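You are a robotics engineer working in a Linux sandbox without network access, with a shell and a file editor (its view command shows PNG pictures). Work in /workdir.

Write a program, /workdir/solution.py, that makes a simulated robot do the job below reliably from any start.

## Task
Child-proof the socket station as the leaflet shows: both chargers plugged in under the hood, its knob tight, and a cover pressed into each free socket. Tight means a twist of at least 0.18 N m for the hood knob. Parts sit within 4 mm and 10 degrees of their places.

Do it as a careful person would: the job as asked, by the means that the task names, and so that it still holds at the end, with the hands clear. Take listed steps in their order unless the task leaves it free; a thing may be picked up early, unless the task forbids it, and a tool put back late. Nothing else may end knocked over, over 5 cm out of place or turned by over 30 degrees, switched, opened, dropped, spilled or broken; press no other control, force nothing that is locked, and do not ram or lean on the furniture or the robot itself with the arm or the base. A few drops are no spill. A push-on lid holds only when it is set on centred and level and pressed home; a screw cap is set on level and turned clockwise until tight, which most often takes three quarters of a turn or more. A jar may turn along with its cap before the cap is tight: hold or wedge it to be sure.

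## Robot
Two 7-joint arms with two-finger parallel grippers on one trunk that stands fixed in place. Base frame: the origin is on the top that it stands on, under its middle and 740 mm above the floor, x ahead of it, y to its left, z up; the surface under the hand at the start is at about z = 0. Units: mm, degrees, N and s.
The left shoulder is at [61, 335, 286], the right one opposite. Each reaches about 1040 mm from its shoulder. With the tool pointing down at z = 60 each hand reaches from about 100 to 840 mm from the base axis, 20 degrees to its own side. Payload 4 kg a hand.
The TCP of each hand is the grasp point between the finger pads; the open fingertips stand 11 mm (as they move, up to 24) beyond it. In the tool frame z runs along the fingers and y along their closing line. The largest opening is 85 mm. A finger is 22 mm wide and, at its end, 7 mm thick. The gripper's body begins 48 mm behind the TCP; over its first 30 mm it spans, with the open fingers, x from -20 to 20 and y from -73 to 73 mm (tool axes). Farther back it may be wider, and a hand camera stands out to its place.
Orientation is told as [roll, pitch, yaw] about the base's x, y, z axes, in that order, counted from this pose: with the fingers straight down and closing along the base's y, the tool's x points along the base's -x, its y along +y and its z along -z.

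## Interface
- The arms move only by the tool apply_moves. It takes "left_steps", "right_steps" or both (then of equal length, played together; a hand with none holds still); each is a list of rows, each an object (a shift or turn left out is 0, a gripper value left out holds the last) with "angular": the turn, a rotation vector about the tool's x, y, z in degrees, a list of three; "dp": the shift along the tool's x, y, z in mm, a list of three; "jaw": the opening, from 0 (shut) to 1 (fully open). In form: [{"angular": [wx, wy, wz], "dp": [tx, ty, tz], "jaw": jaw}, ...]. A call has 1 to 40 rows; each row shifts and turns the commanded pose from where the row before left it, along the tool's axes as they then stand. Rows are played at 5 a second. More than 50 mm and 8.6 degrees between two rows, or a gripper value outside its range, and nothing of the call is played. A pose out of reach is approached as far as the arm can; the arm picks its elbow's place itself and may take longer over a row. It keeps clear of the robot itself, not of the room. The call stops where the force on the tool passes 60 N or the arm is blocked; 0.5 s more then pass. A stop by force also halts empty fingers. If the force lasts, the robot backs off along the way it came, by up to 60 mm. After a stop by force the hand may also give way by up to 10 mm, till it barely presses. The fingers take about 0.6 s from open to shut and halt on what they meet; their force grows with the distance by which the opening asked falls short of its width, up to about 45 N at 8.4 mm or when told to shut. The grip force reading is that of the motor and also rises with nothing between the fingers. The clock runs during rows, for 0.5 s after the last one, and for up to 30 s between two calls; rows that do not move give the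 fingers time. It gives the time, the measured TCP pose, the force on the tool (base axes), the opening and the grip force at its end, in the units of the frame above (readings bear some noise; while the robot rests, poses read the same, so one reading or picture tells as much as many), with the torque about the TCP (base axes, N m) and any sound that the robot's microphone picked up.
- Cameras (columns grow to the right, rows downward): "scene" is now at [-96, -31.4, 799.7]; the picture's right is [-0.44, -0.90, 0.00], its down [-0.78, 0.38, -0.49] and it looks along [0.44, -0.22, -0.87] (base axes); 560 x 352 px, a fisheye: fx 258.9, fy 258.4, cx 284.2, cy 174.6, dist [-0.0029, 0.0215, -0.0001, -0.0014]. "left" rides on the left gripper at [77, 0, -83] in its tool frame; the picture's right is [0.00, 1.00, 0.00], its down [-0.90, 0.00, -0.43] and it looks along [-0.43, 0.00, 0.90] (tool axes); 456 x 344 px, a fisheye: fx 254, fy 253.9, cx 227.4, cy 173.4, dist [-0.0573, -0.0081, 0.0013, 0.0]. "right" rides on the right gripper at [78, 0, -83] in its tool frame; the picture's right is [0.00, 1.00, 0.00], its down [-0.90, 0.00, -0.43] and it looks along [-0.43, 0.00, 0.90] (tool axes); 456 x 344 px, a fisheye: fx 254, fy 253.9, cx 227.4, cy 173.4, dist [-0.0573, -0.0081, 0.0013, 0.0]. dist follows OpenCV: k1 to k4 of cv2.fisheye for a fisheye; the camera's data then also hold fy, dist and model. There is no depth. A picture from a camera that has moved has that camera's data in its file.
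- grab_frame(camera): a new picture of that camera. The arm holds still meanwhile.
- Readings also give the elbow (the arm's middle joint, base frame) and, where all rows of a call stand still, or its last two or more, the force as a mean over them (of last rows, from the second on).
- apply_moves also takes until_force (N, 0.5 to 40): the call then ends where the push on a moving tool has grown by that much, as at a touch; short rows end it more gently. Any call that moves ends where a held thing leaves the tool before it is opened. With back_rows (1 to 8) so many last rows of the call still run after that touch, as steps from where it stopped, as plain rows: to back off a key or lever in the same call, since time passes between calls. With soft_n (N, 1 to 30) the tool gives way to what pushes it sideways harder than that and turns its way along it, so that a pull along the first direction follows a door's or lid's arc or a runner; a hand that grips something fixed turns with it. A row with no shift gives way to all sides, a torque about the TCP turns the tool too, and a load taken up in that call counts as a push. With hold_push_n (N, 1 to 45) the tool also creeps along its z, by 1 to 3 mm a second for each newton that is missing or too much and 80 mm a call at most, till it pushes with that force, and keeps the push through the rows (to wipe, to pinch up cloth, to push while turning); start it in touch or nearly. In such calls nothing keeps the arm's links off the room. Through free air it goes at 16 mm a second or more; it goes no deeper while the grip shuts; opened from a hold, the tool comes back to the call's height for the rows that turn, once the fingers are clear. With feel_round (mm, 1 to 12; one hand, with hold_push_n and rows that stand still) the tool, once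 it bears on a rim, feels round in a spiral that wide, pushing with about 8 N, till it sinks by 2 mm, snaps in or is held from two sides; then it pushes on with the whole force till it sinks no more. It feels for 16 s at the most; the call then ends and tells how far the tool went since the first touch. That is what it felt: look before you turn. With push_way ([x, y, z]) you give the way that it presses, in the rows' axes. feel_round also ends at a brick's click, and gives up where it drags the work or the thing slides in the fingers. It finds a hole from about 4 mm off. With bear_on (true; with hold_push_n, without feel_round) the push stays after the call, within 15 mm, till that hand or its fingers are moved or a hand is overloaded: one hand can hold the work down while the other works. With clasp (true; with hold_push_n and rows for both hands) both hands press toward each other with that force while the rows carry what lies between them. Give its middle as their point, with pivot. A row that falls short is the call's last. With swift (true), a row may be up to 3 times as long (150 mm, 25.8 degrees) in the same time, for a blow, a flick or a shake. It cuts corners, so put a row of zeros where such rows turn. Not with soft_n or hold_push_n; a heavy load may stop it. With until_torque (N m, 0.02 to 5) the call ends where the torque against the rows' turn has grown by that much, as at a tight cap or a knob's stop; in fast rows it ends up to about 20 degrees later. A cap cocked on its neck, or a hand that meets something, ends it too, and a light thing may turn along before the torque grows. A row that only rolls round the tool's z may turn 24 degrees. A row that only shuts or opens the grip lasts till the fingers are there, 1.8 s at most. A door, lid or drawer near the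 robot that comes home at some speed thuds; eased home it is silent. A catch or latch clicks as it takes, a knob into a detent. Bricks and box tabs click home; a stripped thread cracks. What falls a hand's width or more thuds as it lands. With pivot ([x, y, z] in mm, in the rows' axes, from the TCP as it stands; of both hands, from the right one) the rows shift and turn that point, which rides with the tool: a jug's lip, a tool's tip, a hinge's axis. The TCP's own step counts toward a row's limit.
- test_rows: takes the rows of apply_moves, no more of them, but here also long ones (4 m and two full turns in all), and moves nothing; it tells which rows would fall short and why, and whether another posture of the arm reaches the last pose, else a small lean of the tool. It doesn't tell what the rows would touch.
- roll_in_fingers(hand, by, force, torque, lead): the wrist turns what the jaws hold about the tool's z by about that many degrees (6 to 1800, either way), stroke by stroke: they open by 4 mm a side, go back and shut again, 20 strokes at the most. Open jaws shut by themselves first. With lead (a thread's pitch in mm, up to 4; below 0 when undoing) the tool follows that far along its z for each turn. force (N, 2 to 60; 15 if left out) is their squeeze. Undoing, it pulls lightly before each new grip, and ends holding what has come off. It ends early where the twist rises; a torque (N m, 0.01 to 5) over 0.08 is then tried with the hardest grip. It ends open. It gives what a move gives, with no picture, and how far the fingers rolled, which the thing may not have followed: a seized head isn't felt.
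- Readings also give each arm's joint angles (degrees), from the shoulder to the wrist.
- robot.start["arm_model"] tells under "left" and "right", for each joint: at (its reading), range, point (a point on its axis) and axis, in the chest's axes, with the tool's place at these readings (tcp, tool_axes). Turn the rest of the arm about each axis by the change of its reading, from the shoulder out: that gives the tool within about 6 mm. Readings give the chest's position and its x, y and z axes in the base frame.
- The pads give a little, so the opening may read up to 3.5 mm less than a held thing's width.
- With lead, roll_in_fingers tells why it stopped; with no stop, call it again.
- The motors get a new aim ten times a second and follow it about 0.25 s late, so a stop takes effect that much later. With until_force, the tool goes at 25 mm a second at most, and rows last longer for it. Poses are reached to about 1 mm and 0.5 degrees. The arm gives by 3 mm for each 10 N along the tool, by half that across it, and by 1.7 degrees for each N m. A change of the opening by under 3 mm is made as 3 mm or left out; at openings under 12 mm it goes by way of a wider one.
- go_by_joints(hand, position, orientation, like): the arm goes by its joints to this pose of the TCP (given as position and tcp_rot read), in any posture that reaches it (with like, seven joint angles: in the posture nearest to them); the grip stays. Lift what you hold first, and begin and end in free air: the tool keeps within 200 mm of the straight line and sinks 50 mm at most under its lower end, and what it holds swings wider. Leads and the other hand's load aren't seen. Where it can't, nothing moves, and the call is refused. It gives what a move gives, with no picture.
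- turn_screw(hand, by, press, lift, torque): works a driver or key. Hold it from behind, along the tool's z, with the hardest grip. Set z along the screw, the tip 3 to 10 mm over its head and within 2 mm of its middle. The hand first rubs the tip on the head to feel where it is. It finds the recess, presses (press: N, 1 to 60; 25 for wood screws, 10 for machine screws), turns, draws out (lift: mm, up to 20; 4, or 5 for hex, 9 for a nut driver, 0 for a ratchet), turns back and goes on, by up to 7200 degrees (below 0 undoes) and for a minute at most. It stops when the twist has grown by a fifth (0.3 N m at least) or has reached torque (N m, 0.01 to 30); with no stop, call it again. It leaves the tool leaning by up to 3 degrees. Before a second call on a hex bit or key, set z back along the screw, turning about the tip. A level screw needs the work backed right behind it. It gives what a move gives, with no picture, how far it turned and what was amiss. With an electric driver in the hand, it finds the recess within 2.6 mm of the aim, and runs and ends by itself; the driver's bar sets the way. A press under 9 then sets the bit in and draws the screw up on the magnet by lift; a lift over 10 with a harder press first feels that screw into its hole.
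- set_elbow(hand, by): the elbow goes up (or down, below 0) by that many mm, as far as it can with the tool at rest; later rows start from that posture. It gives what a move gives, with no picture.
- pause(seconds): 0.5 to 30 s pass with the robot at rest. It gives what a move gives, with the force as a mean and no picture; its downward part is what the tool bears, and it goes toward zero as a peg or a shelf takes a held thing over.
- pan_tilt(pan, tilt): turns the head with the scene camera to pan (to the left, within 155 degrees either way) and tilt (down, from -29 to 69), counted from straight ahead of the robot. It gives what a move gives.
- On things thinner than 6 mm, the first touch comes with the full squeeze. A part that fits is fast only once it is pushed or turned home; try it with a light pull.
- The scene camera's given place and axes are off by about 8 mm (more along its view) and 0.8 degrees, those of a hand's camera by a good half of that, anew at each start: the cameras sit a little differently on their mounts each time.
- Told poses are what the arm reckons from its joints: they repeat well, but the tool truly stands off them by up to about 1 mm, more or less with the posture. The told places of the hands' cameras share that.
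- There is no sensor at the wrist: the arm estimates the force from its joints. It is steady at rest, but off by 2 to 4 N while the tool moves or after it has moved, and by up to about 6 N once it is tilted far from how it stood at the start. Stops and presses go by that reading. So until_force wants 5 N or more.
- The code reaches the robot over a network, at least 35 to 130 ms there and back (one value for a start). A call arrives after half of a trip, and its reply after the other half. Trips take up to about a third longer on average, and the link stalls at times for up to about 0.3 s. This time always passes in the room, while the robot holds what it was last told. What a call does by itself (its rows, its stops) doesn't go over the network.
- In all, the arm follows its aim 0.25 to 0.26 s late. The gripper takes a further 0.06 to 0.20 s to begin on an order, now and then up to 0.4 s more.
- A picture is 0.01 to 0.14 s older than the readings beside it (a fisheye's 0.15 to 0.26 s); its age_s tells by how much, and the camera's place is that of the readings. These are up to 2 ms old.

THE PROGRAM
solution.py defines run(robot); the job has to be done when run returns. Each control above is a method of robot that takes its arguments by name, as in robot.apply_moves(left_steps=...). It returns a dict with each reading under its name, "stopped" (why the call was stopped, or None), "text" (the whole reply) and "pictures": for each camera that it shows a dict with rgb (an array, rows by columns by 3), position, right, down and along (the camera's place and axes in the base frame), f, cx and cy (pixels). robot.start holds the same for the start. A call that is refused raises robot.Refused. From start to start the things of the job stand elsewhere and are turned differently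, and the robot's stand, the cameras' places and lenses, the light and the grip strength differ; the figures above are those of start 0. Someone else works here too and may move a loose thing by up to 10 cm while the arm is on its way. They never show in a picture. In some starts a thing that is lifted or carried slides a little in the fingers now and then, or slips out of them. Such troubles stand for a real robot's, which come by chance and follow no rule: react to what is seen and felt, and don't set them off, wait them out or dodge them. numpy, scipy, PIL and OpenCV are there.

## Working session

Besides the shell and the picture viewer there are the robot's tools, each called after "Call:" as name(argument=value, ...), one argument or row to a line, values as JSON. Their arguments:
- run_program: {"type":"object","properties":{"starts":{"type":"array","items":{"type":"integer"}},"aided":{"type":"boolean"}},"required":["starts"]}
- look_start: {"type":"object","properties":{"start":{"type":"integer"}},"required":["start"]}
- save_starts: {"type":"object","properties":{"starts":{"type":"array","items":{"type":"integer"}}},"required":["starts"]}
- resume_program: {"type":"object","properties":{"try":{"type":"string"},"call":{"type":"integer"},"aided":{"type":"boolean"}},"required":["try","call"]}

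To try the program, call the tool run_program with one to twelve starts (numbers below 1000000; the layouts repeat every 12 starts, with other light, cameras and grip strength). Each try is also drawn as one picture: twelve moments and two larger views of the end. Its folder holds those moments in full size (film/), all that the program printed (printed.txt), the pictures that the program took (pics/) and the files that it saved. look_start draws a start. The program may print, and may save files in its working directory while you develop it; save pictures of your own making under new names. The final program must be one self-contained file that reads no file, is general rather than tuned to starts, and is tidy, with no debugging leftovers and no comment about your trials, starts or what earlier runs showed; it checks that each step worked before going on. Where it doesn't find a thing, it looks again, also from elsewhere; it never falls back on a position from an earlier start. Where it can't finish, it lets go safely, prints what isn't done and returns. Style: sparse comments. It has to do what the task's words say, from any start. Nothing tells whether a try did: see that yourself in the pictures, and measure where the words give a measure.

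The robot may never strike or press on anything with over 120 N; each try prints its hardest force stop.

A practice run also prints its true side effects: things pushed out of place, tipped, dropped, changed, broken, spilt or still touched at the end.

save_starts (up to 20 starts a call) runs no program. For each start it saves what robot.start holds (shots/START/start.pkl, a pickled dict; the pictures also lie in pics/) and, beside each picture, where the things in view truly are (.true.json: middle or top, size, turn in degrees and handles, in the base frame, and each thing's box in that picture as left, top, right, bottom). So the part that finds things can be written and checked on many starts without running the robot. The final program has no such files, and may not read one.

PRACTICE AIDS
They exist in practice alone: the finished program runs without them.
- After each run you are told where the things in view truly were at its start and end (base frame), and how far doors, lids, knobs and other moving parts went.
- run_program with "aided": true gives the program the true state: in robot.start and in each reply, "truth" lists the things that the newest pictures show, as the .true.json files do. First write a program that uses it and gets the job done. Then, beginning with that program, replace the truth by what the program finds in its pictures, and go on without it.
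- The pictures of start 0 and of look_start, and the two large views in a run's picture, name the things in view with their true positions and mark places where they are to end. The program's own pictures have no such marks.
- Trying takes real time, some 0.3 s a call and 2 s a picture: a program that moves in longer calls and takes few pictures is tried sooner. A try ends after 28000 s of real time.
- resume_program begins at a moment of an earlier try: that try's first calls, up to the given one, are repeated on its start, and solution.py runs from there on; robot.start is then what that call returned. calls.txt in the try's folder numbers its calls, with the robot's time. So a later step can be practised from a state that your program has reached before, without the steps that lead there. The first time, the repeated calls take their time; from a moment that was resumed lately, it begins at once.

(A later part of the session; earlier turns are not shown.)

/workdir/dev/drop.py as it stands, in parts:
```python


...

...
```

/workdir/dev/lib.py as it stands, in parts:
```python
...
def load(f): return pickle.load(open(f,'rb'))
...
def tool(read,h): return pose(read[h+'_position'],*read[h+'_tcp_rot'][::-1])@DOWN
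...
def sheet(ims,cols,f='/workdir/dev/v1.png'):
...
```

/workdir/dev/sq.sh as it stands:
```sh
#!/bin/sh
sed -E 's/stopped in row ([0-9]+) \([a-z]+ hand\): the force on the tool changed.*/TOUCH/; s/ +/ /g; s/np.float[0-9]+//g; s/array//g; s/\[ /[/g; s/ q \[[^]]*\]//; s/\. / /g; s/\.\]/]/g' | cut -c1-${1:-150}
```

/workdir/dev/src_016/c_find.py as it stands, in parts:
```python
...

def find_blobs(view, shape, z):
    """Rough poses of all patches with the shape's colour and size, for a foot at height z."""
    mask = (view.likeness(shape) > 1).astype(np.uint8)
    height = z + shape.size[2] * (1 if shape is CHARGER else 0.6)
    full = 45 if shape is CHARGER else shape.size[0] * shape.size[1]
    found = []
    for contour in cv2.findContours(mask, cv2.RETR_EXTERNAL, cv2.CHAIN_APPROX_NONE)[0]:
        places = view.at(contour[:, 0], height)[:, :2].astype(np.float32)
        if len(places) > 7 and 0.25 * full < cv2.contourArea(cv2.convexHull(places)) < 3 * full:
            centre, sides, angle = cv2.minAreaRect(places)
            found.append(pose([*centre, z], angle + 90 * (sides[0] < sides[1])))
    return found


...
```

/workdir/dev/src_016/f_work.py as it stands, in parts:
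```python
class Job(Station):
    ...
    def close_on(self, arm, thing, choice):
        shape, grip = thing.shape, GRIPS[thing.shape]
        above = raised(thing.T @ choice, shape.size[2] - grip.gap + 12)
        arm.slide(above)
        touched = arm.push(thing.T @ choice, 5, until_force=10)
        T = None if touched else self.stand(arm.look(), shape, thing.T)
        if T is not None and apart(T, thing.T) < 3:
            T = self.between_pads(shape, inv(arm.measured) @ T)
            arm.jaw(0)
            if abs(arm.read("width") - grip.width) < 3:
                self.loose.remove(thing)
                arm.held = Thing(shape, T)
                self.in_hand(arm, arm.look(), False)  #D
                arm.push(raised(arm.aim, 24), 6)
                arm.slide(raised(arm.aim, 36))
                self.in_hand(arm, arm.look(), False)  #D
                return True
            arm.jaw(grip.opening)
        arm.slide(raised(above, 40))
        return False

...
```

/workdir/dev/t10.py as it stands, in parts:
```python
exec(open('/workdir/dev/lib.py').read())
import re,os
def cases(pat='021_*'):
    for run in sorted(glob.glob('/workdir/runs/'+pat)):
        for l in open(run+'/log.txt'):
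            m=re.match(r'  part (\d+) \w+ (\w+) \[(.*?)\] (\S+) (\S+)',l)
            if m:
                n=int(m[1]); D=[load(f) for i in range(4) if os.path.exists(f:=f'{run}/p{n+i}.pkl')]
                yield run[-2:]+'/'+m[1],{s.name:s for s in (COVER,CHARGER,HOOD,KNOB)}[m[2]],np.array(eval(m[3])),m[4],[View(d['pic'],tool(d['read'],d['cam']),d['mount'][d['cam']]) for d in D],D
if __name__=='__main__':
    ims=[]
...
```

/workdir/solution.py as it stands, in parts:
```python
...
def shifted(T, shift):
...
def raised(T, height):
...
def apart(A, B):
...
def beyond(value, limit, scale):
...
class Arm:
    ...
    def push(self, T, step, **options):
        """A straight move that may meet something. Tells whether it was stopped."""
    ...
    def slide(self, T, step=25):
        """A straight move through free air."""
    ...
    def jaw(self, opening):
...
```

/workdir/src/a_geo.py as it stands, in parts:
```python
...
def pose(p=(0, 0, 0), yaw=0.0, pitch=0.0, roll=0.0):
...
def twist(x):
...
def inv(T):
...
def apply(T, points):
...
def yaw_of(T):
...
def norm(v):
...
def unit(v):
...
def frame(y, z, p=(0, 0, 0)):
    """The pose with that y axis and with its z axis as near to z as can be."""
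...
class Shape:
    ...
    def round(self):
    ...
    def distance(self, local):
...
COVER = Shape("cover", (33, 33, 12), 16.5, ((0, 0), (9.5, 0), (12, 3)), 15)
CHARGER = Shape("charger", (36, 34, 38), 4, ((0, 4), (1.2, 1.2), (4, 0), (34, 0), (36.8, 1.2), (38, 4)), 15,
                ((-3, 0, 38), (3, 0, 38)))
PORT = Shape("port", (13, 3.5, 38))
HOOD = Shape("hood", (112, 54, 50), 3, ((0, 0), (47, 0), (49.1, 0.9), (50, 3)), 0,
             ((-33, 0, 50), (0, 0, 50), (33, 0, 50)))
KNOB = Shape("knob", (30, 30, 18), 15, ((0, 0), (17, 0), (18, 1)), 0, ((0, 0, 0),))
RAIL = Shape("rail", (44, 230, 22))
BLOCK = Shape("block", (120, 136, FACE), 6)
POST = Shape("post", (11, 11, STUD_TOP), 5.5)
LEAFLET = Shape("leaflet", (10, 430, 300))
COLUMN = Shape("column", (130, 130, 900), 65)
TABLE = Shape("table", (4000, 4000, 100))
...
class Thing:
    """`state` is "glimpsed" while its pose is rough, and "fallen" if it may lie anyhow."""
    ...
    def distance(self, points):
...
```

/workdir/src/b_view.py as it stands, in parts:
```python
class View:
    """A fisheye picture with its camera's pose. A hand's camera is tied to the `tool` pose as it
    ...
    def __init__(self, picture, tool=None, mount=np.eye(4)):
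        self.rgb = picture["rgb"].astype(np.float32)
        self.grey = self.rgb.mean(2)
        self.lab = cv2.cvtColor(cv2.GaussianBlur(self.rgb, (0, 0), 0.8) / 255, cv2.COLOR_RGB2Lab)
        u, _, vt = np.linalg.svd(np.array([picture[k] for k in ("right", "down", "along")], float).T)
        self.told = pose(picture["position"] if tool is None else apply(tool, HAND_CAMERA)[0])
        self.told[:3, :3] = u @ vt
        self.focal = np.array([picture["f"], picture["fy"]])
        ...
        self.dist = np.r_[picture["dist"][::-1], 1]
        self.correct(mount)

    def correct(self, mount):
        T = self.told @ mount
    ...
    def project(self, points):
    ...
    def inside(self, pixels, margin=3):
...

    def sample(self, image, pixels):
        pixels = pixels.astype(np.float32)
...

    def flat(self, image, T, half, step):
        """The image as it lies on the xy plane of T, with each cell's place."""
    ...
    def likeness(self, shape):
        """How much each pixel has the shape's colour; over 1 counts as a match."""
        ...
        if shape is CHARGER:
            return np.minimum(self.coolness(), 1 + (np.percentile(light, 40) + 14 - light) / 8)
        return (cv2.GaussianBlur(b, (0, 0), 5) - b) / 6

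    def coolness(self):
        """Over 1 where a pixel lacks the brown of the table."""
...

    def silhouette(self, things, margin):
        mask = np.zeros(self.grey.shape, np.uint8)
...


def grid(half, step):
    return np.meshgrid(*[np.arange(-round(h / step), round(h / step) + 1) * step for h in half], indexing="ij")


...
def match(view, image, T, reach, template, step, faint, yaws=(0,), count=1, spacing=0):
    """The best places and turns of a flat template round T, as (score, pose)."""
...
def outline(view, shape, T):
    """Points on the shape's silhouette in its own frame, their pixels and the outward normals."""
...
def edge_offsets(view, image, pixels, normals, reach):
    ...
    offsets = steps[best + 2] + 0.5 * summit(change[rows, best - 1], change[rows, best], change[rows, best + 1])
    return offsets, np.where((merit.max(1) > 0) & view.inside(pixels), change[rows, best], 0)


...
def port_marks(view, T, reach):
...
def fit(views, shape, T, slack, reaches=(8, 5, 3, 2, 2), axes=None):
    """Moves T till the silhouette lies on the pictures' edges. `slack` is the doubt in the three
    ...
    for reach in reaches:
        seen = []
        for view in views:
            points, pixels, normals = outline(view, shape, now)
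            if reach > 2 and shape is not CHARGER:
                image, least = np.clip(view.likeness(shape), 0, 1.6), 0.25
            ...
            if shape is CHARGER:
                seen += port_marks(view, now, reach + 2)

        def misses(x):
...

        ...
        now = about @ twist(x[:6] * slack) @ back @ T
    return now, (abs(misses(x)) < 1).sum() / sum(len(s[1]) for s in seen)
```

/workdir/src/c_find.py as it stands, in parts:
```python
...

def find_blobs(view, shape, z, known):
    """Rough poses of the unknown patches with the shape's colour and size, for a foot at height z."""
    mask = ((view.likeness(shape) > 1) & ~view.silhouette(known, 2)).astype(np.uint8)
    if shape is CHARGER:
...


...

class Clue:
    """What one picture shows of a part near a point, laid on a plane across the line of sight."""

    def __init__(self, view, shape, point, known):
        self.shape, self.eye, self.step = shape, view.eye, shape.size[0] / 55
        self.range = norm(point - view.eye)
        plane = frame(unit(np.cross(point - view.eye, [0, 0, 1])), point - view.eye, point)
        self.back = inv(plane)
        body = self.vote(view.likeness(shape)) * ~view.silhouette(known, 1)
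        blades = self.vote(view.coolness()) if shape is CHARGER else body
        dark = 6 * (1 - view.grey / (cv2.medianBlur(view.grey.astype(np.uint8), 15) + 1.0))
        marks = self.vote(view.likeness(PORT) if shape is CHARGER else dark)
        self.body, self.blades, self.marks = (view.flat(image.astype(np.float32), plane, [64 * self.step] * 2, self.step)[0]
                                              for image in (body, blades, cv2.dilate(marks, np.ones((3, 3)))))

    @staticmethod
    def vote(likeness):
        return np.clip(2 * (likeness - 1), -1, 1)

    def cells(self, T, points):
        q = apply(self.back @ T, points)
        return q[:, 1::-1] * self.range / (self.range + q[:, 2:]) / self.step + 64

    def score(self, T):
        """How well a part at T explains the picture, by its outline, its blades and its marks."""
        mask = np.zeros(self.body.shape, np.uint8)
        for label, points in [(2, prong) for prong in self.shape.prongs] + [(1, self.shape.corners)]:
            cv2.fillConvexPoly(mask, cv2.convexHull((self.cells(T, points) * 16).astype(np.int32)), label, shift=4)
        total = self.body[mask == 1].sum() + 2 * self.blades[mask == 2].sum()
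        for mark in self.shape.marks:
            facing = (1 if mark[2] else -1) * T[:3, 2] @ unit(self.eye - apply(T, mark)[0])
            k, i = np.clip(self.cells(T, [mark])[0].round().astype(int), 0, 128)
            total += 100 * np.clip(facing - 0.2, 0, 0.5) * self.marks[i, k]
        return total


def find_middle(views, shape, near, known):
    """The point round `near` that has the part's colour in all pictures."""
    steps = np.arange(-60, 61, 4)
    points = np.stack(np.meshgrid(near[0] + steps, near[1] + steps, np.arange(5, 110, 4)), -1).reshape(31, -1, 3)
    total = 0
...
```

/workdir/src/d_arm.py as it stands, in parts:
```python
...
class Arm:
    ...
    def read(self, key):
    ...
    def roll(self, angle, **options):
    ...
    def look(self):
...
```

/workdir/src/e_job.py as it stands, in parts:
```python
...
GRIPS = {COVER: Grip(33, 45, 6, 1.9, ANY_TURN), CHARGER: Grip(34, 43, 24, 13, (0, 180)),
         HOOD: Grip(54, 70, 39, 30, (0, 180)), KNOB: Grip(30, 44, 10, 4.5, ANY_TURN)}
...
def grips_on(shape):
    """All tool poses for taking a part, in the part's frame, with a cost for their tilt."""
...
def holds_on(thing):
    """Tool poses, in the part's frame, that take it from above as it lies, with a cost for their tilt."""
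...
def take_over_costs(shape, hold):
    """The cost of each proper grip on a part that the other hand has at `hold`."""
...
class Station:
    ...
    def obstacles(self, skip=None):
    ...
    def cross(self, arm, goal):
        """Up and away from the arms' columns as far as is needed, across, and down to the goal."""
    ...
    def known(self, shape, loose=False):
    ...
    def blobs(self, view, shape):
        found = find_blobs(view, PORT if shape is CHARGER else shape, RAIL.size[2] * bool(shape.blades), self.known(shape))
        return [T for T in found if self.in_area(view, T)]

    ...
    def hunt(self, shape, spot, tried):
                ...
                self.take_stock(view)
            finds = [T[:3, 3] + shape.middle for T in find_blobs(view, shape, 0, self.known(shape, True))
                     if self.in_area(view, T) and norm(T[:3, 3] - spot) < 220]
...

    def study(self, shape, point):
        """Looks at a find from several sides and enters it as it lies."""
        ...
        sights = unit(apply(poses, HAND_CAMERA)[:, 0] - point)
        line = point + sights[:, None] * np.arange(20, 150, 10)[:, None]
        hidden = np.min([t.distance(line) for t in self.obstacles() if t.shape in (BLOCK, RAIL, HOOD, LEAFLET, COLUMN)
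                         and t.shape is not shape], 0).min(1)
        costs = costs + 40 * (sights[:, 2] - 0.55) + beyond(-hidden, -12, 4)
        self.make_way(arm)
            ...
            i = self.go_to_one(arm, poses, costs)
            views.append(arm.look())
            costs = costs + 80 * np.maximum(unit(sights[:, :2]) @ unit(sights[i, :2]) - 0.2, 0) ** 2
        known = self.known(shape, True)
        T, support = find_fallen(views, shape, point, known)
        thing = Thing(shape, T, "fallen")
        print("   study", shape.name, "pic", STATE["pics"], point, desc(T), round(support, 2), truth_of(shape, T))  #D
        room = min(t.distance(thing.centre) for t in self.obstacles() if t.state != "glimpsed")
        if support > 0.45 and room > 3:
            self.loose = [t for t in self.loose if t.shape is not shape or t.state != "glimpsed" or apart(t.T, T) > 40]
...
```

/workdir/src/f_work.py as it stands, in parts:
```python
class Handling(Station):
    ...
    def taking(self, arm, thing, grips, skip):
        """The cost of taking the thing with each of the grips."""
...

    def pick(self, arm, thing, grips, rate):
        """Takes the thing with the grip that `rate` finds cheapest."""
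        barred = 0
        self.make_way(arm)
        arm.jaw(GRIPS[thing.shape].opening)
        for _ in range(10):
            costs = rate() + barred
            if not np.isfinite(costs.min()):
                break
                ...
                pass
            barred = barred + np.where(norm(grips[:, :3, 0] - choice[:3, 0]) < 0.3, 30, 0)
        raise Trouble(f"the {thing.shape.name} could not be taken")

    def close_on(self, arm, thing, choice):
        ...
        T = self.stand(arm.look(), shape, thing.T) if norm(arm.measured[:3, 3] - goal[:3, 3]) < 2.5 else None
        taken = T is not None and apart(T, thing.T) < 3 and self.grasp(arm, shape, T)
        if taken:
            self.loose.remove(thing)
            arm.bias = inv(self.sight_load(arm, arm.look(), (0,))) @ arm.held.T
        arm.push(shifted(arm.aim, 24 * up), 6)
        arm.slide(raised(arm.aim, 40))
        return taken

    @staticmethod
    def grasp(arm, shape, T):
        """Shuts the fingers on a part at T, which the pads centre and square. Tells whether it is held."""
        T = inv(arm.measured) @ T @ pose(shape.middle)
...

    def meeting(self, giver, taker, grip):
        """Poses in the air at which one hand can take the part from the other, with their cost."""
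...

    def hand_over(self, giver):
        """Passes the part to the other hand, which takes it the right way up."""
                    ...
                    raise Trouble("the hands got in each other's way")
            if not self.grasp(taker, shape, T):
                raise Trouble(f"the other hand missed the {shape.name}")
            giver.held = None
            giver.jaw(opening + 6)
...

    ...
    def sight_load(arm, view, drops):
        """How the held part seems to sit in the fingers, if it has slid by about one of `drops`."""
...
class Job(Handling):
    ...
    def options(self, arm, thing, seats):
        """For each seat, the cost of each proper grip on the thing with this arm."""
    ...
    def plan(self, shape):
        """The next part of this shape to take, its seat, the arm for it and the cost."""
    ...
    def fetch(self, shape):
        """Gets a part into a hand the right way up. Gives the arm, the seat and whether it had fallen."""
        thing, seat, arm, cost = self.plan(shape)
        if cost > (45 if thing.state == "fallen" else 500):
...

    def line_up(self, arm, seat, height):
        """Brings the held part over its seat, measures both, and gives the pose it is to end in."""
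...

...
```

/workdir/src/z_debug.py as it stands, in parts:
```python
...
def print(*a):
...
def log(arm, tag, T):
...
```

```bash
cd /workdir; for r in 20 22; do grep -hE "^   (study|loose)|Setback" runs/022_start$r/log.txt | head -12 | dev/sq.sh 190; grep -A40 "slipped" runs/022_start$r/log.txt | grep -E "look|stand" | head -12 | dev/sq.sh 120 | tr '\n' ';'; echo; done
```

```text
 loose [('cover', 's', [158.0, -317.0]), ('cover', 's', [213.0, -324.0]), ('cover', 's', [269.0, -332.0]), ('cover', 's', [325.0, -339.0]), ('cover', 's', [162.0, 236.0]), ('cover', 's', [21
Setback: the charger slipped out of the fingers.
 study charger pic 27 [332.23 183.36 19 ] [328.88 169.01 5.52 -7.95 -44.92 -97.79] 0.29 | mine-true [-1.4 -13.2 -3.4] yaw 177.0 tilt 90
 study charger pic 32 [501.43 271.86 19 ] [445.97 317.73 101.41 16.5 7.79 -96.22] 0.16 | mine-true [109.6 126.6 95.3] yaw 177.0 tilt 90
 study charger pic 39 [298.05 302.47 19 ] [300.62 328.75 28.23 149.64 47.02 71.01] 0.13 | mine-true [30.8 80 -12.5] yaw -88.0 tilt 0
 study charger pic 44 [293.14 -124.35 19 ] [283.39 -89.37 66.04 123.36 7.06 100.43] 0.19 | mine-true [-40 -278.4 42.8] yaw 177.0 tilt 90
 loose [('cover', 's', [162.0, 237.0]), ('knob', 's', [212.0, 340.0]), ('cover', 's', [158.0, -317.0]), ('cover', 's', [220.0, 238.0]), ('charger', 's', [275.0, 240.0]), ('hood', 's', [347.0
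Setback: no loose charger is in sight.
 study charger pic 61 [333.04 184.18 19 ] [328.31 164.47 4.51 8.56 44.25 83.06] 0.32 | mine-true [-2 -17.9 -4.3] yaw 177.0 tilt 90
 study charger pic 66 [500.35 270.84 19 ] [445.38 323 102.92 -16.92 -0.73 92.34] 0.13 | mine-true [109 132.7 96.9] yaw 177.0 tilt 90
 study charger pic 73 [297.98 303.36 19 ] [299.27 325.42 24.55 145.01 51.58 76.22] 0.13 | mine-true [-29.1 126.7 1.7] yaw 177.0 tilt 90
 study charger pic 78 [296.77 -123.87 19 ] [284.33 -87.85 65.26 -121.3 -9.46 -76.99] 0.2 | mine-true [-5.9 -209.6 13.4] yaw -180.0 tilt 0
#91 look l pic 21; stand cover [157.88 -317.14 22 0 0 15.22] 0.96 | mine-true [0.9 -1.1 -0.5] yaw -98.0 tilt 0; stand cover [213.53 -324.26 22 0 0 71.2 ] 0.94 | mine-true [1.5 -0.3 -0.5] yaw -98.0 tilt 0; stand cover [269.21 -331.78 22 0 0 104.33] 0.96 | mine-true [1.2 -0.8 -0.5] yaw -98.0 tilt 0; stand cover [325.46 -339.39 22 0 0 106.97] 0.88 | mine-true [2.5 -0.4 -0.5] yaw -98.0 tilt 0;#95 look l pic 22; stand cover [162.27 236.24 22 0 0 47.7 ] 0.94 | mine-true [0.3 -0.8 -0.5] yaw -88.0 tilt 0; stand cover [218.26 237.93 22 0 0 30.73] 1.0 | mine-true [1.3 -1.1 -0.5] yaw -88.0 tilt 0; stand charger [274.31 239.81 22 0 0 91.39] 0.96 | mine-true [1.3 -0.2 -0.5] yaw -88.0 tilt 0; stand hood [346.99 321.46 0 0 0 172.19] 0.93 | mine-true [1 -0.5 -0 ] yaw -98.0 tilt 0; stand knob [213.27 339.09 0 0 0 99.62] 0.77 | mine-true [1.3 -0.9 0 ] yaw 164.0 tilt 0;#98 look l pic 23;
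 loose [('hood', 'g', [328.0, 340.0]), ('cover', 's', [148.0, 224.0]), ('cover', 's', [204.0, 229.0]), ('charger', 's', [260.0, 233.0]), ('charger', 's', [316.0, 238.0]), ('knob', 's', [217.
Setback: the charger slipped out of the fingers.
 study charger pic 28 [351.65 201.42 19 ] [352.38 202.87 30.63 -127.48 -13.2 162.43] 0.22 | mine-true [3.1 -0.4 -3.2] yaw 170.0 tilt 180
 study charger pic 35 [275.21 324.33 19 ] [289.87 344.33 15.2 176.86 33.62 91.3 ] 0.13 | mine-true [31.6 102 -28.4] yaw -85.0 tilt 0
 loose [('cover', 's', [149.0, 225.0]), ('knob', 's', [216.0, 321.0]), ('cover', 's', [206.0, 230.0]), ('charger', 's', [261.0, 236.0]), ('hood', 's', [326.0, 339.0]), ('cover', 's', [232.0,
Setback: no loose charger is in sight.
 study charger pic 53 [342.89 189.02 19 ] [345.24 202.83 34.9 -129.89 -9.23 -173.69] 0.26 | mine-true [0 -1.1 0.6] yaw 170.0 tilt 180
 study charger pic 61 [274.02 322.23 19 ] [281.26 336.51 16.99 151.37 56.36 78.11] 0.25 | mine-true [-60.1 132.2 -15.6] yaw 170.0 tilt 180
 loose [('cover', 's', [149.0, 225.0]), ('knob', 's', [216.0, 321.0]), ('cover', 's', [207.0, 229.0]), ('hood', 's', [325.0, 338.0]), ('cover', 's', [232.0, -369.0]), ('cover', 's', [287.0, 
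Setback: no loose charger is in sight.
 study charger pic 78 [275.41 321.05 19 ] [279.58 330.08 26.21 172.31 30.62 107.15] 0.23 | mine-true [-62.2 130 -10.6] yaw 170.0 tilt 180
 study charger pic 85 [338.16 200.78 19 ] [342.88 176.4 38.43 -177.71 34.63 -96.36] 0.34 | mine-true [-0.9 -12.2 2 ] yaw 170.0 tilt 180
#101 look r pic 21; stand cover [148.57 224.35 22 0 0 44.96] 0.94 | mine-true [0.6 -0.6 -0.5] yaw -85.0 tilt 0; stand cover [204.22 228.93 22 0 0 45.83] 1.0 | mine-true [0.2 -0.1 -0.5] yaw -85.0 tilt 0; stand charger [259.78 235.29 22 0 0 95.43] 0.96 | mine-true [0.8 -0.7 -0.5] yaw -85.0 tilt 0; stand hood [284.6 316.61 0 0 0 136.25] 0.09 | mine-true [-38.4 -21.4 -0 ] yaw -73.0 tilt 0; stand knob [216.13 320.4 0 0 0 45.85] 0.89 | mine-true [0.1 -0.6 0 ] yaw 176.0 tilt 0;#107 look r pic 22; stand cover [230.09 -367.89 22 0 0 44.4 ] 0.9 | mine-true [1.1 0.1 -0.5] yaw -89.0 tilt 0; stand cover [397.38 -365.61 22 0 0 134.92] 0.82 | mine-true [0.4 0.4 -0.5] yaw -89.0 tilt 0; stand cover [285.39 -367.3 22 0 0 89.1 ] 1.0 | mine-true [0.4 0.7 -0.5] yaw -89.0 tilt 0; stand cover [341.61 -366.57 22 0 0 117.18] 0.9 | mine-true [0.6 0.4 -0.5] yaw -89.0 tilt 0;#113 look r pic 23;
```

```bash
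cd /workdir && cat > dev/t11.py <<'E'
exec(open('/workdir/dev/lib.py').read())
import re,os
SH={s.name:s for s in (COVER,CHARGER,HOOD,KNOB)}
def views(run,n,k=4):
    D=[load(f'{run}/p{i:03d}.pkl') for i in range(n-k+1,n+1)]
    return [View(d['pic'],tool(d['read'],d['cam']),d['mount'][d['cam']]) for d in D],D
def studies(pat):
    for run in sorted(glob.glob('/workdir/runs/'+pat)):
        for l in open(run+'/log.txt'):
            m=re.match(r'   study (\w+) pic (\d+) \[(.*?)\]',l)
            if m: yield run,SH[m[1]],int(m[2]),np.array(m[3].split(),float)
def cut(v,img,c,half,n=168):
    p=v.project(c); sc=n/2/half
    M=np.array([[-sc,0,(p[0]+half)*sc],[0,-sc,(p[1]+half)*sc]])
    return cv2.warpAffine(np.clip(img,0,255).astype(np.uint8),M,(n,n),flags=cv2.INTER_CUBIC)
if __name__=='__main__':
    ims=[]
    for run,n,c in (('022_start20',27,(333,190,17)),('022_start22',28,(345,195,27)),('022_start22',53,(345,195,27))):
        V,D=views('/workdir/runs/'+run,n)
        for v in V: ims.append(cut(v,255*(v.rgb[...,::-1]/255)**.8,np.array(c),80,200))
        for v in V: ims.append(cut(v,np.dstack([v.likeness(CHARGER)*127]*3),np.array(c),80,200))
    sheet(ims,4)
E
python3 dev/t11.py
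```

```text
(no output)
```

View /workdir/dev/v1.png

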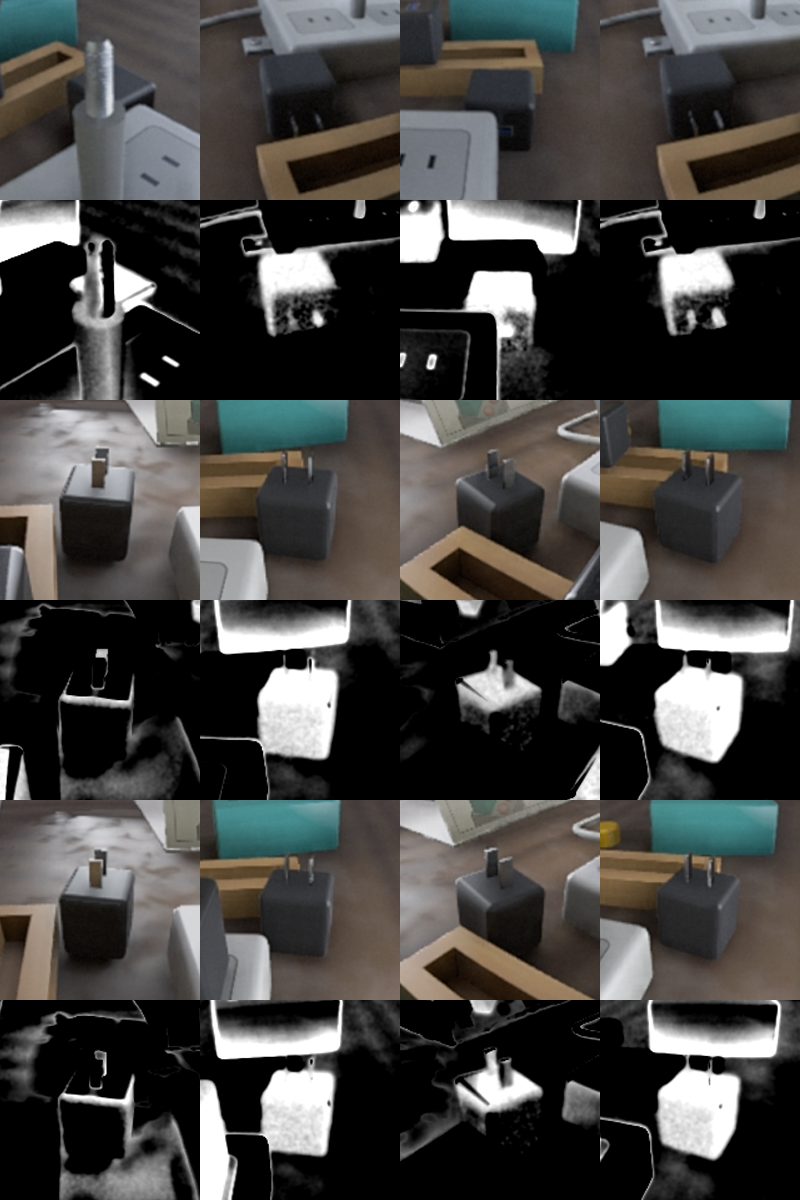

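```bash
cd /workdir && grep -hE "jaw . .* w (3[2-5]\.[0-9]|3[2-5]) " runs/01[568]_*/log.txt runs/01[56]_*/printed.txt 2>/dev/null | sed -E 's/.* w ([0-9.]+) .*/\1/' | sort -n | uniq -c | awk '{printf "%s:%s ",$2,$1}'; echo
python3 - <<'E'
def sub(p,a,b):
    s=open(p).read(); assert s.count(a)==1,(p,a,s.count(a)); open(p,'w').write(s.replace(a,b))
def between(p,a,b,new):
    s=open(p).read(); i=s.index(a); k=s.index(b,i) if b else len(s); open(p,'w').write(s[:i]+new+s[k:])
p='src/b_view.py'
sub(p,'''        self.correct(mount)

''','''        self.hidden = np.zeros(self.grey.shape, np.float32)
        self.correct(mount)

''')
sub(p,'''    def sample(self''','''    def shows(self, pixels):
        return self.inside(pixels) & (self.sample(self.hidden, pixels[None])[0] < 0.5)

    def sample(self''')
sub(p,'''            return np.minimum(self.coolness(), 1 + (np.percentile(light, 40) + 14 - light) / 8)
''','''            table, cool = np.percentile(light, 40), self.coolness()
            dark = np.minimum((table - light) / (0.25 * table), 1.5 + cool)
            return np.min([np.maximum(cool, dark), 1 + (table + 14 - light) / 8, 2 - self.likeness(HOOD)], 0)
''')
between(p,'    def silhouette','def grid','''    def hide(self, things):
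        """Marks the pixels that these things fill as telling nothing."""
        mask = np.zeros(self.grey.shape, np.uint8)
        for thing in things:
            if unit(thing.centre - self.eye) @ self.axes[:, 2] > 0.3:
                cv2.fillPoly(mask, [outline(self, thing.shape, thing.T)[1].round().astype(np.int32)], 1)
        self.hidden = cv2.dilate(mask, np.ones((5, 5))).astype(np.float32)
        return self


''')
sub(p,'(merit.max(1) > 0) & view.inside(pixels)','(merit.max(1) > 0) & view.shows(pixels)')
sub(p,'''        seen = []
        for view in views:
            points, pixels, normals = outline(view, shape, now)
''','''        seen, total = [], 0
        for view in views:
            points, pixels, normals = outline(view, shape, now)
            total += max(view.shows(pixels).sum(), 0.6 * len(pixels))
''')
sub(p,'''                seen += port_marks(view, now, reach + 2)
''','''                marks = port_marks(view, now, reach + 2)
                seen, total = seen + marks, total + 40 * len(marks)
''')
sub(p,'(abs(misses(x)) < 1).sum() / sum(len(s[1]) for s in seen)','(abs(misses(x)) < 1).sum() / total')
p='src/c_find.py'
sub(p,'''def find_blobs(view, shape, z, known):
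    """Rough poses of the unknown patches with the shape's colour and size, for a foot at height z."""
    mask = ((view.likeness(shape) > 1) & ~view.silhouette(known, 2)).astype(np.uint8)''','''def find_blobs(view, shape, z):
    """Rough poses of all patches with the shape's colour and size, for a foot at height z."""
    mask = ((view.likeness(shape) > 1) & (view.hidden == 0)).astype(np.uint8)''')
between(p,'class Clue',None,'''class Clue:
    """What one picture shows of a part near a point, laid on a plane across the line of sight."""

    def __init__(self, view, shape, point):
        def laid(image):
            return view.flat(image.astype(np.float32), plane, [64 * self.step] * 2, self.step)[0]

        def vote(likeness):
            return np.clip(2 * (laid(likeness) - 1), -1, 1) * shown

        self.shape, self.eye, self.step = shape, view.eye, shape.size[0] / 55
        self.range = norm(point - view.eye)
        plane = frame(unit(np.cross(point - view.eye, [0, 0, 1])), point - view.eye, point)
        self.back, shown = inv(plane), laid(1 - view.hidden)
        self.body = vote(view.likeness(shape))
        self.blades = vote(view.coolness()) if shape is CHARGER else self.body
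        dark = 6 * (1 - view.grey / (cv2.medianBlur(view.grey.astype(np.uint8), 15) + 1.0))
        self.marks = vote(cv2.dilate(view.likeness(PORT) if shape is CHARGER else dark, np.ones((3, 3))))
        down, across = np.gradient(cv2.GaussianBlur(np.log(laid(view.rgb) + 15), (0, 0), 1), axis=(0, 1))
        slope = ((across + 1j * down) ** 2).mean(2)
        self.edges = gaussian_filter(slope / (abs(slope) + 0.025 ** 2) * shown, 1)

    def hull(self, T, points):
        q = apply(self.back @ T, points)
        cells = q[:, 1::-1] * self.range / (self.range + q[:, 2:]) / self.step + 64
        return cv2.convexHull(cells.astype(np.float32))[:, 0]

    @staticmethod
    def read(image, cells):
        cells = np.clip(cells.round().astype(int), 0, 128)
        return image[cells[..., 1], cells[..., 0]]

    def on_edges(self, hull, skip=None):
        """The length of a polygon that runs along edges."""
        sides = np.roll(hull, -1, 0) - hull
        cells = hull + np.linspace(0.06, 0.94, 8)[:, None, None] * sides
        along = sides @ [1, 1j]
        weights = 1 if skip is None else self.read(skip, cells) != 1
        return -(self.read(self.edges, cells) * weights * along.conj() ** 2 / (abs(along) + 1e-6)).real.sum() / 8

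    def score(self, T):
        """How well a part at T explains the picture, by its outline, its blades and its marks."""
        mask = np.zeros(self.body.shape, np.uint8)
        body, blades = self.hull(T, self.shape.corners), [self.hull(T, prong) for prong in self.shape.prongs]
        for label, hull in [(2, blade) for blade in blades] + [(1, body)]:
            cv2.fillConvexPoly(mask, (hull * 16).astype(np.int32), label, shift=4)
        total = self.body[mask == 1].sum() * (0.3 if self.shape is CHARGER else 1) + self.blades[mask == 2].sum()
        behind = T[:3, 2] @ (self.eye - T[:3, 3]) > 0
        total += 5 * (self.on_edges(body) + sum(self.on_edges(blade, mask if behind else None) for blade in blades))
        for mark in self.shape.marks:
            facing = (1 if mark[2] else -1) * T[:3, 2] @ unit(self.eye - apply(T, mark)[0])
            total += 150 * np.clip(facing - 0.2, 0, 0.5) * self.read(self.marks, self.hull(T, [mark])[0])
        return total


def find_middle(views, shape, near):
    """The point round `near` that has the part's colour in all pictures."""
    steps = np.arange(-48, 49, 4)
    points = np.stack(np.meshgrid(near[0] + steps, near[1] + steps, np.arange(6, 110, 4)), -1).reshape(25, -1, 3)
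    total = 0
    for view in views:
        image = np.where(view.hidden > 0, 0.4, view.likeness(shape) > 1).astype(np.float32)
        blur = 0.35 * shape.size[1] * view.focal[0] / norm(near - view.eye)
        total = total + view.sample(cv2.GaussianBlur(image, (0, 0), blur), view.project(points))
    return points.reshape(-1, 3)[(total - norm(points - near) / 100).argmax()]


def find_fallen(views, shape, near):
    """The pose of a part that lies anyhow, and the share of its outline that lies on edges."""
    middle = find_middle(views, shape, near)
    clues = [Clue(view, shape, middle) for view in views]
    foot, rng = pose(-shape.middle), np.random.default_rng(0)
    solid = np.vstack([shape.corners, *shape.prongs])

    def score(M):
        sunk = max(-1.5 - apply(M @ foot, solid)[:, 2].min(), 0)
        return sum(clue.score(M @ foot) for clue in clues) - 100 * sunk

    def climb(M, size, tries):
        best = score(M)
        for scale in np.geomspace(size, size / 4, tries):
            trial = M @ twist(rng.normal(0, scale, 6) * [1, 1, 1, 3, 3, 3] * (rng.random(6) < 0.5))
            value = score(trial)
            if value > best:
                best, M = value, trial
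        return M

    def sift(poses, *rounds):
        for count, size, tries in rounds:
            poses = [climb(M, size, tries) for M in sorted(poses, key=score, reverse=True)[:count]]
        return max(poses, key=score)

    starts = [pose(middle + rng.normal(0, 4, 3), yaw, tilt) @ pose(yaw=spin) for tilt in (0, 25, 50, 90, 135, 180)
              for yaw in range(0, 360, 10) for spin in (0, 90)]
    M = sift(starts, (24, 5, 60), (5, 2, 120))
    turns = ([pose(yaw=spin, roll=flip) for spin in range(0, 180, 10) for flip in (0, 180)] if shape.round
             else [twist(np.r_[0, 0, 0, turn]) for turn in Rotation.create_group("O").as_rotvec(degrees=True)])
    M = sift([M @ turn for turn in turns], (12, 1.5, 60), (3, 0.8, 120))
    return fit(views, shape, M @ foot, (2, 2, 2, 4, 4, 0 if shape.round else 4), (2, 2), M)
''')
p='src/e_job.py'
sub(p,'''        found = find_blobs(view, PORT if shape is CHARGER else shape, RAIL.size[2] * bool(shape.blades), self.known(shape))
''','''        found = find_blobs(view.hide(self.known(shape)), PORT if shape is CHARGER else shape, RAIL.size[2] * bool(shape.blades))
''')
sub(p,'find_blobs(view, shape, 0, self.known(shape, True))','find_blobs(view.hide(self.known(shape, True)), shape, 0)')
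sub(p,'''            views.append(arm.look())
''','''            views.append(arm.look().hide(self.in_front(point, sights[i]) + self.known(shape, True)))
''')
sub(p,'''        known = self.known(shape, True)
        T, support = find_fallen(views, shape, point, known)
''','''        T, support = find_fallen(views, shape, point)
''')
sub(p,'''    def study(self''','''    def in_front(self, point, sight):
        """The things that may hide a part at that point from a camera in the direction `sight`."""
        return [t for t in self.obstacles() if t.shape not in (TABLE, COLUMN, LEAFLET) and t.state != "glimpsed"
                and 0 < t.distance(point + sight) < t.distance(point) < 120]

    def study(self''')
E
cat > dev/t12.py <<'E'
exec(open('/workdir/dev/t11.py').read().split("if __name__")[0])
exec(open('/workdir/dev/t10.py').read().split("if __name__")[0].replace("exec(open('/workdir/dev/lib.py').read())",""))
import time
from multiprocessing import Pool
def world(D,sh,c):
    th=[Thing(BLOCK,pose([270,89,0])),Thing(BLOCK,pose([270,-210,0])),Thing(POST,pose([270,123,34]))]; same=[]; me=None; seen=set()
    for d in D:
        for t in d['truth']:
            k=t['name'].split()[-1]; p=np.array(t['centre']); key=(k,*p)
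            if key in seen: continue
            seen.add(key)
            if k==sh.name and norm(p-c)<32 and (me is None or norm(p-c)<norm(np.array(me['centre'])-c)): me=t; continue
            if k=='rail': th.append(Thing(RAIL,pose([*p[:2],0],t['yaw']+90)))
            elif k in SH and t['tilt']<3:
                s=SH[k]; T=Thing(s,pose(p-[0,0,(s.size[2]-s.blades)/2],t['yaw']+90*(k=='hood')))
                (same if s is sh else th).append(T)
    return th,same,me
def one(case):
    name,shn,c,V,D=case; sh=SH[shn]; th,same,me=world(D,sh,c); t0=time.time()
    for v in V:
        s=unit(v.eye-c); v.hide([t for t in th if 0<t.distance(c+s)<t.distance(c)<120]+same)
    T,sup=find_fallen(V,sh,c)
    tilt=np.degrees(np.arccos(np.clip(T[2,2],-1,1))); m=apply(T,[0,0,(sh.size[2]-sh.blades)/2])[0]
    txt=f"{name} {shn} sup {sup:.2f} tilt {tilt:.0f} yaw {yaw_of(T):.0f} xz {T[2,0]:.1f} "+(f"| err {(m-me['centre']).round(1)} tilt {me['tilt']} yaw {me['yaw']}" if me else "| none")+f" {time.time()-t0:.0f}s"
    return txt,name,T
def all_cases(args):
    out=[]
    if 'old' in args: out+=[(n,sh.name,c+[3,-4,0],V,D) for n,sh,c,t,V,D in cases()]
    for pat in [a for a in args if a[0]=='0']:
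        out+=[(run[-11:].replace('_start','/')+f'/{n}',sh.name,p,*views(run,n)) for run,sh,n,p in studies(pat)]
    only=[a for a in args if a in SH]
    return [c for c in out if not only or c[1] in only]
if __name__=='__main__':
    C=all_cases(sys.argv[1:])
    if 'true' in sys.argv: C=[c for c in C if world(c[4],SH[c[1]],c[2])[2]]
    cv2.setNumThreads(0)
    with Pool(2) as P:
        for txt,n,T in P.imap(one,C): print(txt,flush=True)
E
OMP_NUM_THREADS=1 OPENBLAS_NUM_THREADS=1 timeout 560 python3 dev/t12.py old '022_*' true 2>&1 | tail -40
```

```text
32.0:7 32.3:20 32.4:34 32.5:32 32.6:16 33.8:5 33.9:7 34.0:16 34.1:7 34.4:3 34.5:3 34.6:1 
20/110 hood sup 0.95 tilt 2 yaw 180 xz 0.0 | err [ 0.9 -0.   0.4] tilt 3 yaw -90.0 2s
20/120 charger sup 0.63 tilt 90 yaw -13 xz 1.0 | err [0.2 0.2 0.4] tilt 90 yaw -167.0 3s
20/130 charger sup 0.77 tilt 2 yaw -166 xz 0.0 | err [ 0.5 -0.4 -0.4] tilt 0 yaw -166.0 3s
20/140 cover sup 0.97 tilt 58 yaw 37 xz 0.8 | err [ 0.8 -0.2  0.1] tilt 58 yaw -152.0 3s
20/150 cover sup 1.00 tilt 173 yaw 76 xz -0.1 | err [0.2 0.1 0.8] tilt 180 yaw -102.0 2s
20/160 cover sup 0.12 tilt 87 yaw 95 xz 0.1 | err [6.2 4.7 0.6] tilt 180 yaw 154.0 3s
20/170 knob sup 0.72 tilt 8 yaw 10 xz -0.1 | err [-0.3  0.9  5.8] tilt 0 yaw -34.0 2s
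22/110 hood sup 0.97 tilt 0 yaw -70 xz -0.0 | err [ 0.7 -0.1  0.5] tilt 0 yaw 20.0 2s
22/120 charger sup 0.80 tilt 90 yaw -25 xz -1.0 | err [ 0.6 -0.2 -0.9] tilt 90 yaw -134.0 3s
22/130 charger sup 0.73 tilt 91 yaw 136 xz -1.0 | err [ 0.9 -0.3  1.2] tilt 90 yaw 103.0 3s
22/140 cover sup 0.84 tilt 176 yaw -132 xz -0.0 | err [-0.5  0.4 -0. ] tilt 180 yaw -133.0 2s
22/150 cover sup 0.89 tilt 174 yaw -42 xz 0.0 | err [ 0.8 -0.6  0.4] tilt 180 yaw -39.0 2s
22/160 cover sup 0.96 tilt 47 yaw -25 xz 0.0 | err [-0.   0.3 -0.1] tilt 46 yaw 155.0 3s
22/170 knob sup 0.84 tilt 1 yaw 135 xz -0.0 | err [ 1.1 -0.9 -0.4] tilt 0 yaw -28.0 2s
25/110 hood sup 0.91 tilt 1 yaw 77 xz -0.0 | err [-0.1  0.8  1. ] tilt 0 yaw 167.0 2s
25/120 charger sup 0.85 tilt 91 yaw 137 xz -1.0 | err [-0.2  0.4  1.6] tilt 90 yaw 117.0 3s
25/130 charger sup 0.83 tilt 1 yaw 165 xz -0.0 | err [ 0.4  1.1 -1.2] tilt 0 yaw 165.0 3s
25/140 cover sup 0.91 tilt 178 yaw -84 xz 0.0 | err [-1.2  0.5 -0.4] tilt 180 yaw 96.0 2s
25/150 cover sup 0.93 tilt 174 yaw 8 xz 0.1 | err [-1.1  1.1 11.4] tilt 1 yaw 29.0 2s
25/160 cover sup 0.88 tilt 178 yaw -25 xz 0.0 | err [-0.9  1.   0.2] tilt 180 yaw -28.0 2s
25/170 knob sup 0.84 tilt 175 yaw 142 xz -0.1 | err [0.2 0.2 2.6] tilt 180 yaw -53.0 2s
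022/20/27 charger sup 0.59 tilt 90 yaw 177 xz -0.0 | err [ 1.  -0.2 -0.5] tilt 90 yaw 177.0 3s
022/20/61 charger sup 0.59 tilt 90 yaw 177 xz 0.0 | err [ 1.1 -0.1 -0.3] tilt 90 yaw 177.0 3s
022/20/91 charger sup 0.53 tilt 89 yaw -4 xz 0.0 | err [ 1.2  0.2 -0.3] tilt 90 yaw 177.0 4s
022/20/120 charger sup 0.55 tilt 90 yaw -3 xz 0.0 | err [ 1.1 -0.2 -0.3] tilt 90 yaw 177.0 4s
022/20/145 charger sup 0.54 tilt 89 yaw -3 xz 0.0 | err [ 1.1  0.2 -0.5] tilt 90 yaw 177.0 4s
022/20/174 charger sup 0.53 tilt 89 yaw -3 xz 0.0 | err [ 1.1  0.  -0.5] tilt 90 yaw 177.0 4s
022/22/28 charger sup 0.69 tilt 179 yaw -10 xz 0.0 | err [-0.7  0.9 -0.5] tilt 180 yaw 170.0 3s
022/22/53 charger sup 0.69 tilt 179 yaw -10 xz 0.0 | err [-0.6  0.9 -0.3] tilt 180 yaw 170.0 3s
022/22/85 charger sup 0.46 tilt 175 yaw 78 xz -0.1 | err [-0.1  1.2 -0.6] tilt 180 yaw 170.0 3s
022/22/106 charger sup 0.43 tilt 177 yaw -101 xz -0.0 | err [-0.4  0.4 -1.1] tilt 180 yaw 170.0 3s
```

```bash
cd /workdir && grep -hE -B12 "jaw . .* w 34\.[456] " runs/01[568]_*/log.txt runs/01[56]_*/printed.txt 2>/dev/null | grep -E "jaw . .* w 34\.[456]|   grip" | dev/sq.sh 130 | head -8
python3 - <<'E'
def sub(p,a,b):
    s=open(p).read(); assert s.count(a)==1,(p,a,s.count(a)); open(p,'w').write(s.replace(a,b))
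def between(p,a,b,new):
    s=open(p).read(); i=s.index(a); k=s.index(b,i) if b else len(s); open(p,'w').write(s[:i]+new+s[k:])
p='src/f_work.py'
sub(p,'''    def pick(self, arm, thing, grips, rate):
        """Takes the thing with the grip that `rate` finds cheapest."""
        barred = 0
''','''    def pick(self, arm, thing, choices):
        """Takes the thing with the cheapest of the grips that `choices` gives for the arm."""
        failed = []
''')
sub(p,'''            costs = rate() + barred
''','''            grips, costs = choices(arm)
            costs = costs + sum(30 * (norm((thing.T @ grips)[:, :3, 0] - way) < 0.3) for way in failed)
''')
sub(p,'''            barred = barred + np.where(norm(grips[:, :3, 0] - choice[:3, 0]) < 0.3, 30, 0)
''','''            failed.append((thing.T @ choice)[:3, 0])
''')
sub(p,'''        taken = T is not None and apart(T, thing.T) < 3 and self.grasp(arm, shape, T)
        if taken:
            self.loose.remove(thing)
            arm.bias = inv(self.sight_load(arm, arm.look(), (0,))) @ arm.held.T
        arm.push(shifted(arm.aim, 24 * up), 6)
        arm.slide(raised(arm.aim, 40))
        return taken
''','''        if T is not None and apart(T, thing.T) < 3:
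            width = self.grasp(arm, shape, T)
            if arm.held:
                self.loose.remove(thing)
                arm.bias = inv(self.sight_load(arm, arm.look(), (0,))) @ arm.held.T
            elif shape is CHARGER and thing.state == "fallen" and 32 < width < 38:
                # Its two sides look alike; the width tells that they were mixed up.
                thing.T = thing.T @ pose(yaw=90)
        arm.push(shifted(arm.aim, 24 * up), 6)
        arm.slide(raised(arm.aim, 40))
        return bool(arm.held)
''')
between(p,'''        """Shuts the fingers on a part at T''','    def meeting','''        """Shuts the fingers on a part at T, which the pads centre and square, and keeps it if it
        is as wide as it should be. Gives the width."""
        T = inv(arm.measured) @ T @ pose(shape.middle)
        across = T[1, :3]
        line = unit(across * [1, 1, 0]) if shape.round else np.sign(across) * (abs(across) == abs(across).max())
        arm.jaw(0)
        width = arm.read("width")
        if abs(width - norm(line * shape.size)) > (1.2 if shape is CHARGER else 3):
            arm.jaw(GRIPS[shape].opening)
        else:
            T[:3, :3] = Rotation.align_vectors([0, 1, 0], T[:3, :3] @ line)[0].as_matrix() @ T[:3, :3]
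            arm.held = Thing(shape, shifted(T, [0, -T[1, 3], 0]) @ pose(-shape.middle))
        return width

''')
sub(p,'''            if not self.grasp(taker, shape, T):
''','''            self.grasp(taker, shape, T)
            if not taker.held:
''')
between(p,'        thing, seat, arm, cost = self.plan(shape)','    def line_up','''        def holds(arm):
            grips, tilt = holds_on(thing)
            passing = [take_over_costs(shape, grip).min() for grip in grips]
            return grips, self.taking(arm, thing, grips, None) + tilt + passing

        thing, seat, arm, cost = self.plan(shape)
        if cost > (45 if thing.state == "fallen" else 500):
            costs = [holds(giver)[1].min() for giver in self.arms]
            print("   holds", costs)  #D
            if min(costs) < cost:
                giver = self.arms[np.argmin(costs)]
                self.pick(giver, thing, holds)
                return self.hand_over(giver), seat, True
        self.pick(arm, thing, lambda arm: (grips_on(shape)[0], self.options(arm, thing, [seat])[0]))
        return arm, seat, thing.state == "fallen"

''')
p='src/e_job.py'
sub(p,'''            finds = [T[:3, 3] + shape.middle for T in''','''            finds = [self.resting_point(view, T[:3, 3] + 1.2 * shape.middle, shape) for T in''')
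sub(p,'''    def in_front(self''','''    def resting_point(self, view, point, shape):
        """About where a part is that shows in the direction of the point."""
        ray = unit(point - view.eye)
        line = view.eye + np.arange(50, 1500, 3)[:, None] * ray
        solid = np.min([t.distance(line) for t in self.obstacles() if t.shape in (TABLE, BLOCK, RAIL)], 0) < 0
        return line[solid.argmax()] + ray * 0.6 * shape.size[2] / ray[2]

    def in_front(self''')
sub(p,'''for t in self.obstacles() if t.shape in (BLOCK, RAIL, HOOD, LEAFLET, COLUMN)
                         and t.shape is not shape], 0).min(1)''','''for t in self.obstacles() if t.state != "glimpsed"], 0).min(1)''')
sub(p,'np.arange(20, 150, 10)[:, None]','np.arange(25, 150, 8)[:, None]')
sub(p,'beyond(-hidden, -12, 4)','beyond(-hidden, -0.4 * shape.size[1], 4)')
sub(p,'if support > 0.45 and room > 3:','if support > 0.4 and room > 3:')
E
cat src/*.py dev/drop.py > solution.py; python3 -c "import ast;ast.parse(open('solution.py').read())"
sed -i "s/    if 'true' in sys.argv/    if 'false' in sys.argv: C=[c for c in C if not world(c[4],SH[c[1]],c[2])[2]][:10]\n    if 'true' in sys.argv/" dev/t12.py; OMP_NUM_THREADS=1 OPENBLAS_NUM_THREADS=1 timeout 560 python3 dev/t12.py '022_*' false 2>&1 | awk '{printf "%s ",$4}'
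```

```text
#78 177s jaw r [327 210 58 0 0 -98] err [-0.3 0.1 0.5] [-0.1 -0.2 0.2] F [-1 -1 2] w 34.6
#78 174s jaw r [381 200 58 0 0 -98] err [-0.4 0.1 0.1] [-0 0.1 0 ] F [-0 -0 1] w 34.4
#105 209s jaw r [378 230 58 0 0 -89] err [-0.3 0 -0 ] [0.2 0.2 0 ] F [1 -1 -0] w 34.5
#76 169s jaw r [260 229 58 0 0 -75] err [0.1 0.1 0.4] [-0.1 -0.2 -0 ] F [-0 -2 1] w 34.4
#81 178s jaw l [328 239 59 0 -6 88] err [-0.1 0.1 0.3] [-0.1 0.1 -0.1] F [-1 2 1] w 34.4
#73 158s jaw l [400 190 58 0 0 -101] err [-0.1 -0.3 0.7] [0.1 0.1 -0.1] F [3 -0 0] w 34.5
#100 193s jaw l [344 199 59 0 -6 77] err [0.2 -0.4 0.4] [0 0.1 0 ] F [2 -2 0] w 34.5
0.17 0.09 0.09 0.18 0.15 0.11 0.22 0.20 0.10 0.15 
```

Call:
run_program(
  starts=[22],
  aided=true,
)

```text
start 22: the program ran to its end; ended at 751 s after 390 calls; force stops 0; side effects: none; picture: runs/023_start22/film.png
truly, at the start (base frame, mm): charger hood middle [323.0, 338.0, 25.0], turned -73.0 degrees; wall charger middle [315.0, 238.0, 34.0], turned -85.0 degrees; wall charger middle [259.0, 233.0, 34.0], turned -85.0 degrees; socket cover middle [204.0, 229.0, 21.0], turned -85.0 degrees; socket cover middle [148.0, 225.0, 21.0], turned -85.0 degrees; socket cover middle [397.0, -366.0, 21.0], turned -89.0 degrees; socket cover middle [341.0, -367.0, 21.0], turned -89.0 degrees; socket cover middle [285.0, -368.0, 21.0], turned -89.0 degrees; socket cover middle [229.0, -368.0, 21.0], turned -89.0 degrees; hood knob middle [216.0, 321.0, 9.0], turned 176.0 degrees; socket leaflet middle [576.0, -62.0, 133.0], turned -85.0 degrees; plug rail middle [232.0, 231.0, 11.0], turned -85.0 degrees; plug rail middle [313.0, -367.0, 11.0], turned -89.0 degrees
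truly, at the end (base frame, mm): charger hood middle [323.0, 338.0, 25.0], turned -73.0 degrees; wall charger middle [102.0, 93.0, 18.0], turned -41.0 degrees; wall charger middle [259.0, 233.0, 34.0], turned -85.0 degrees; socket cover middle [204.0, 229.0, 21.0], turned -85.0 degrees; socket cover middle [148.0, 225.0, 21.0], turned -85.0 degrees; socket cover middle [397.0, -366.0, 21.0], turned -89.0 degrees; socket cover middle [341.0, -367.0, 21.0], turned -89.0 degrees; socket cover middle [285.0, -368.0, 21.0], turned -89.0 degrees; socket cover middle [229.0, -368.0, 21.0], turned -89.0 degrees; hood knob middle [216.0, 321.0, 9.0], turned 176.0 degrees
Setback: the charger slipped out of the fingers.
Setback: the charger is not held as it should be.
Setback: the charger could not be taken.
Setback: the charger could not be taken.
Setback: the charger could not be taken.
Setback: the charger could not be taken.
Setback: the charger could not be taken.
Stopped: the charger could not be taken.
Not fitted: charger, cover, charger, cover, cover, cover, cover, cover, hood, knob.
```

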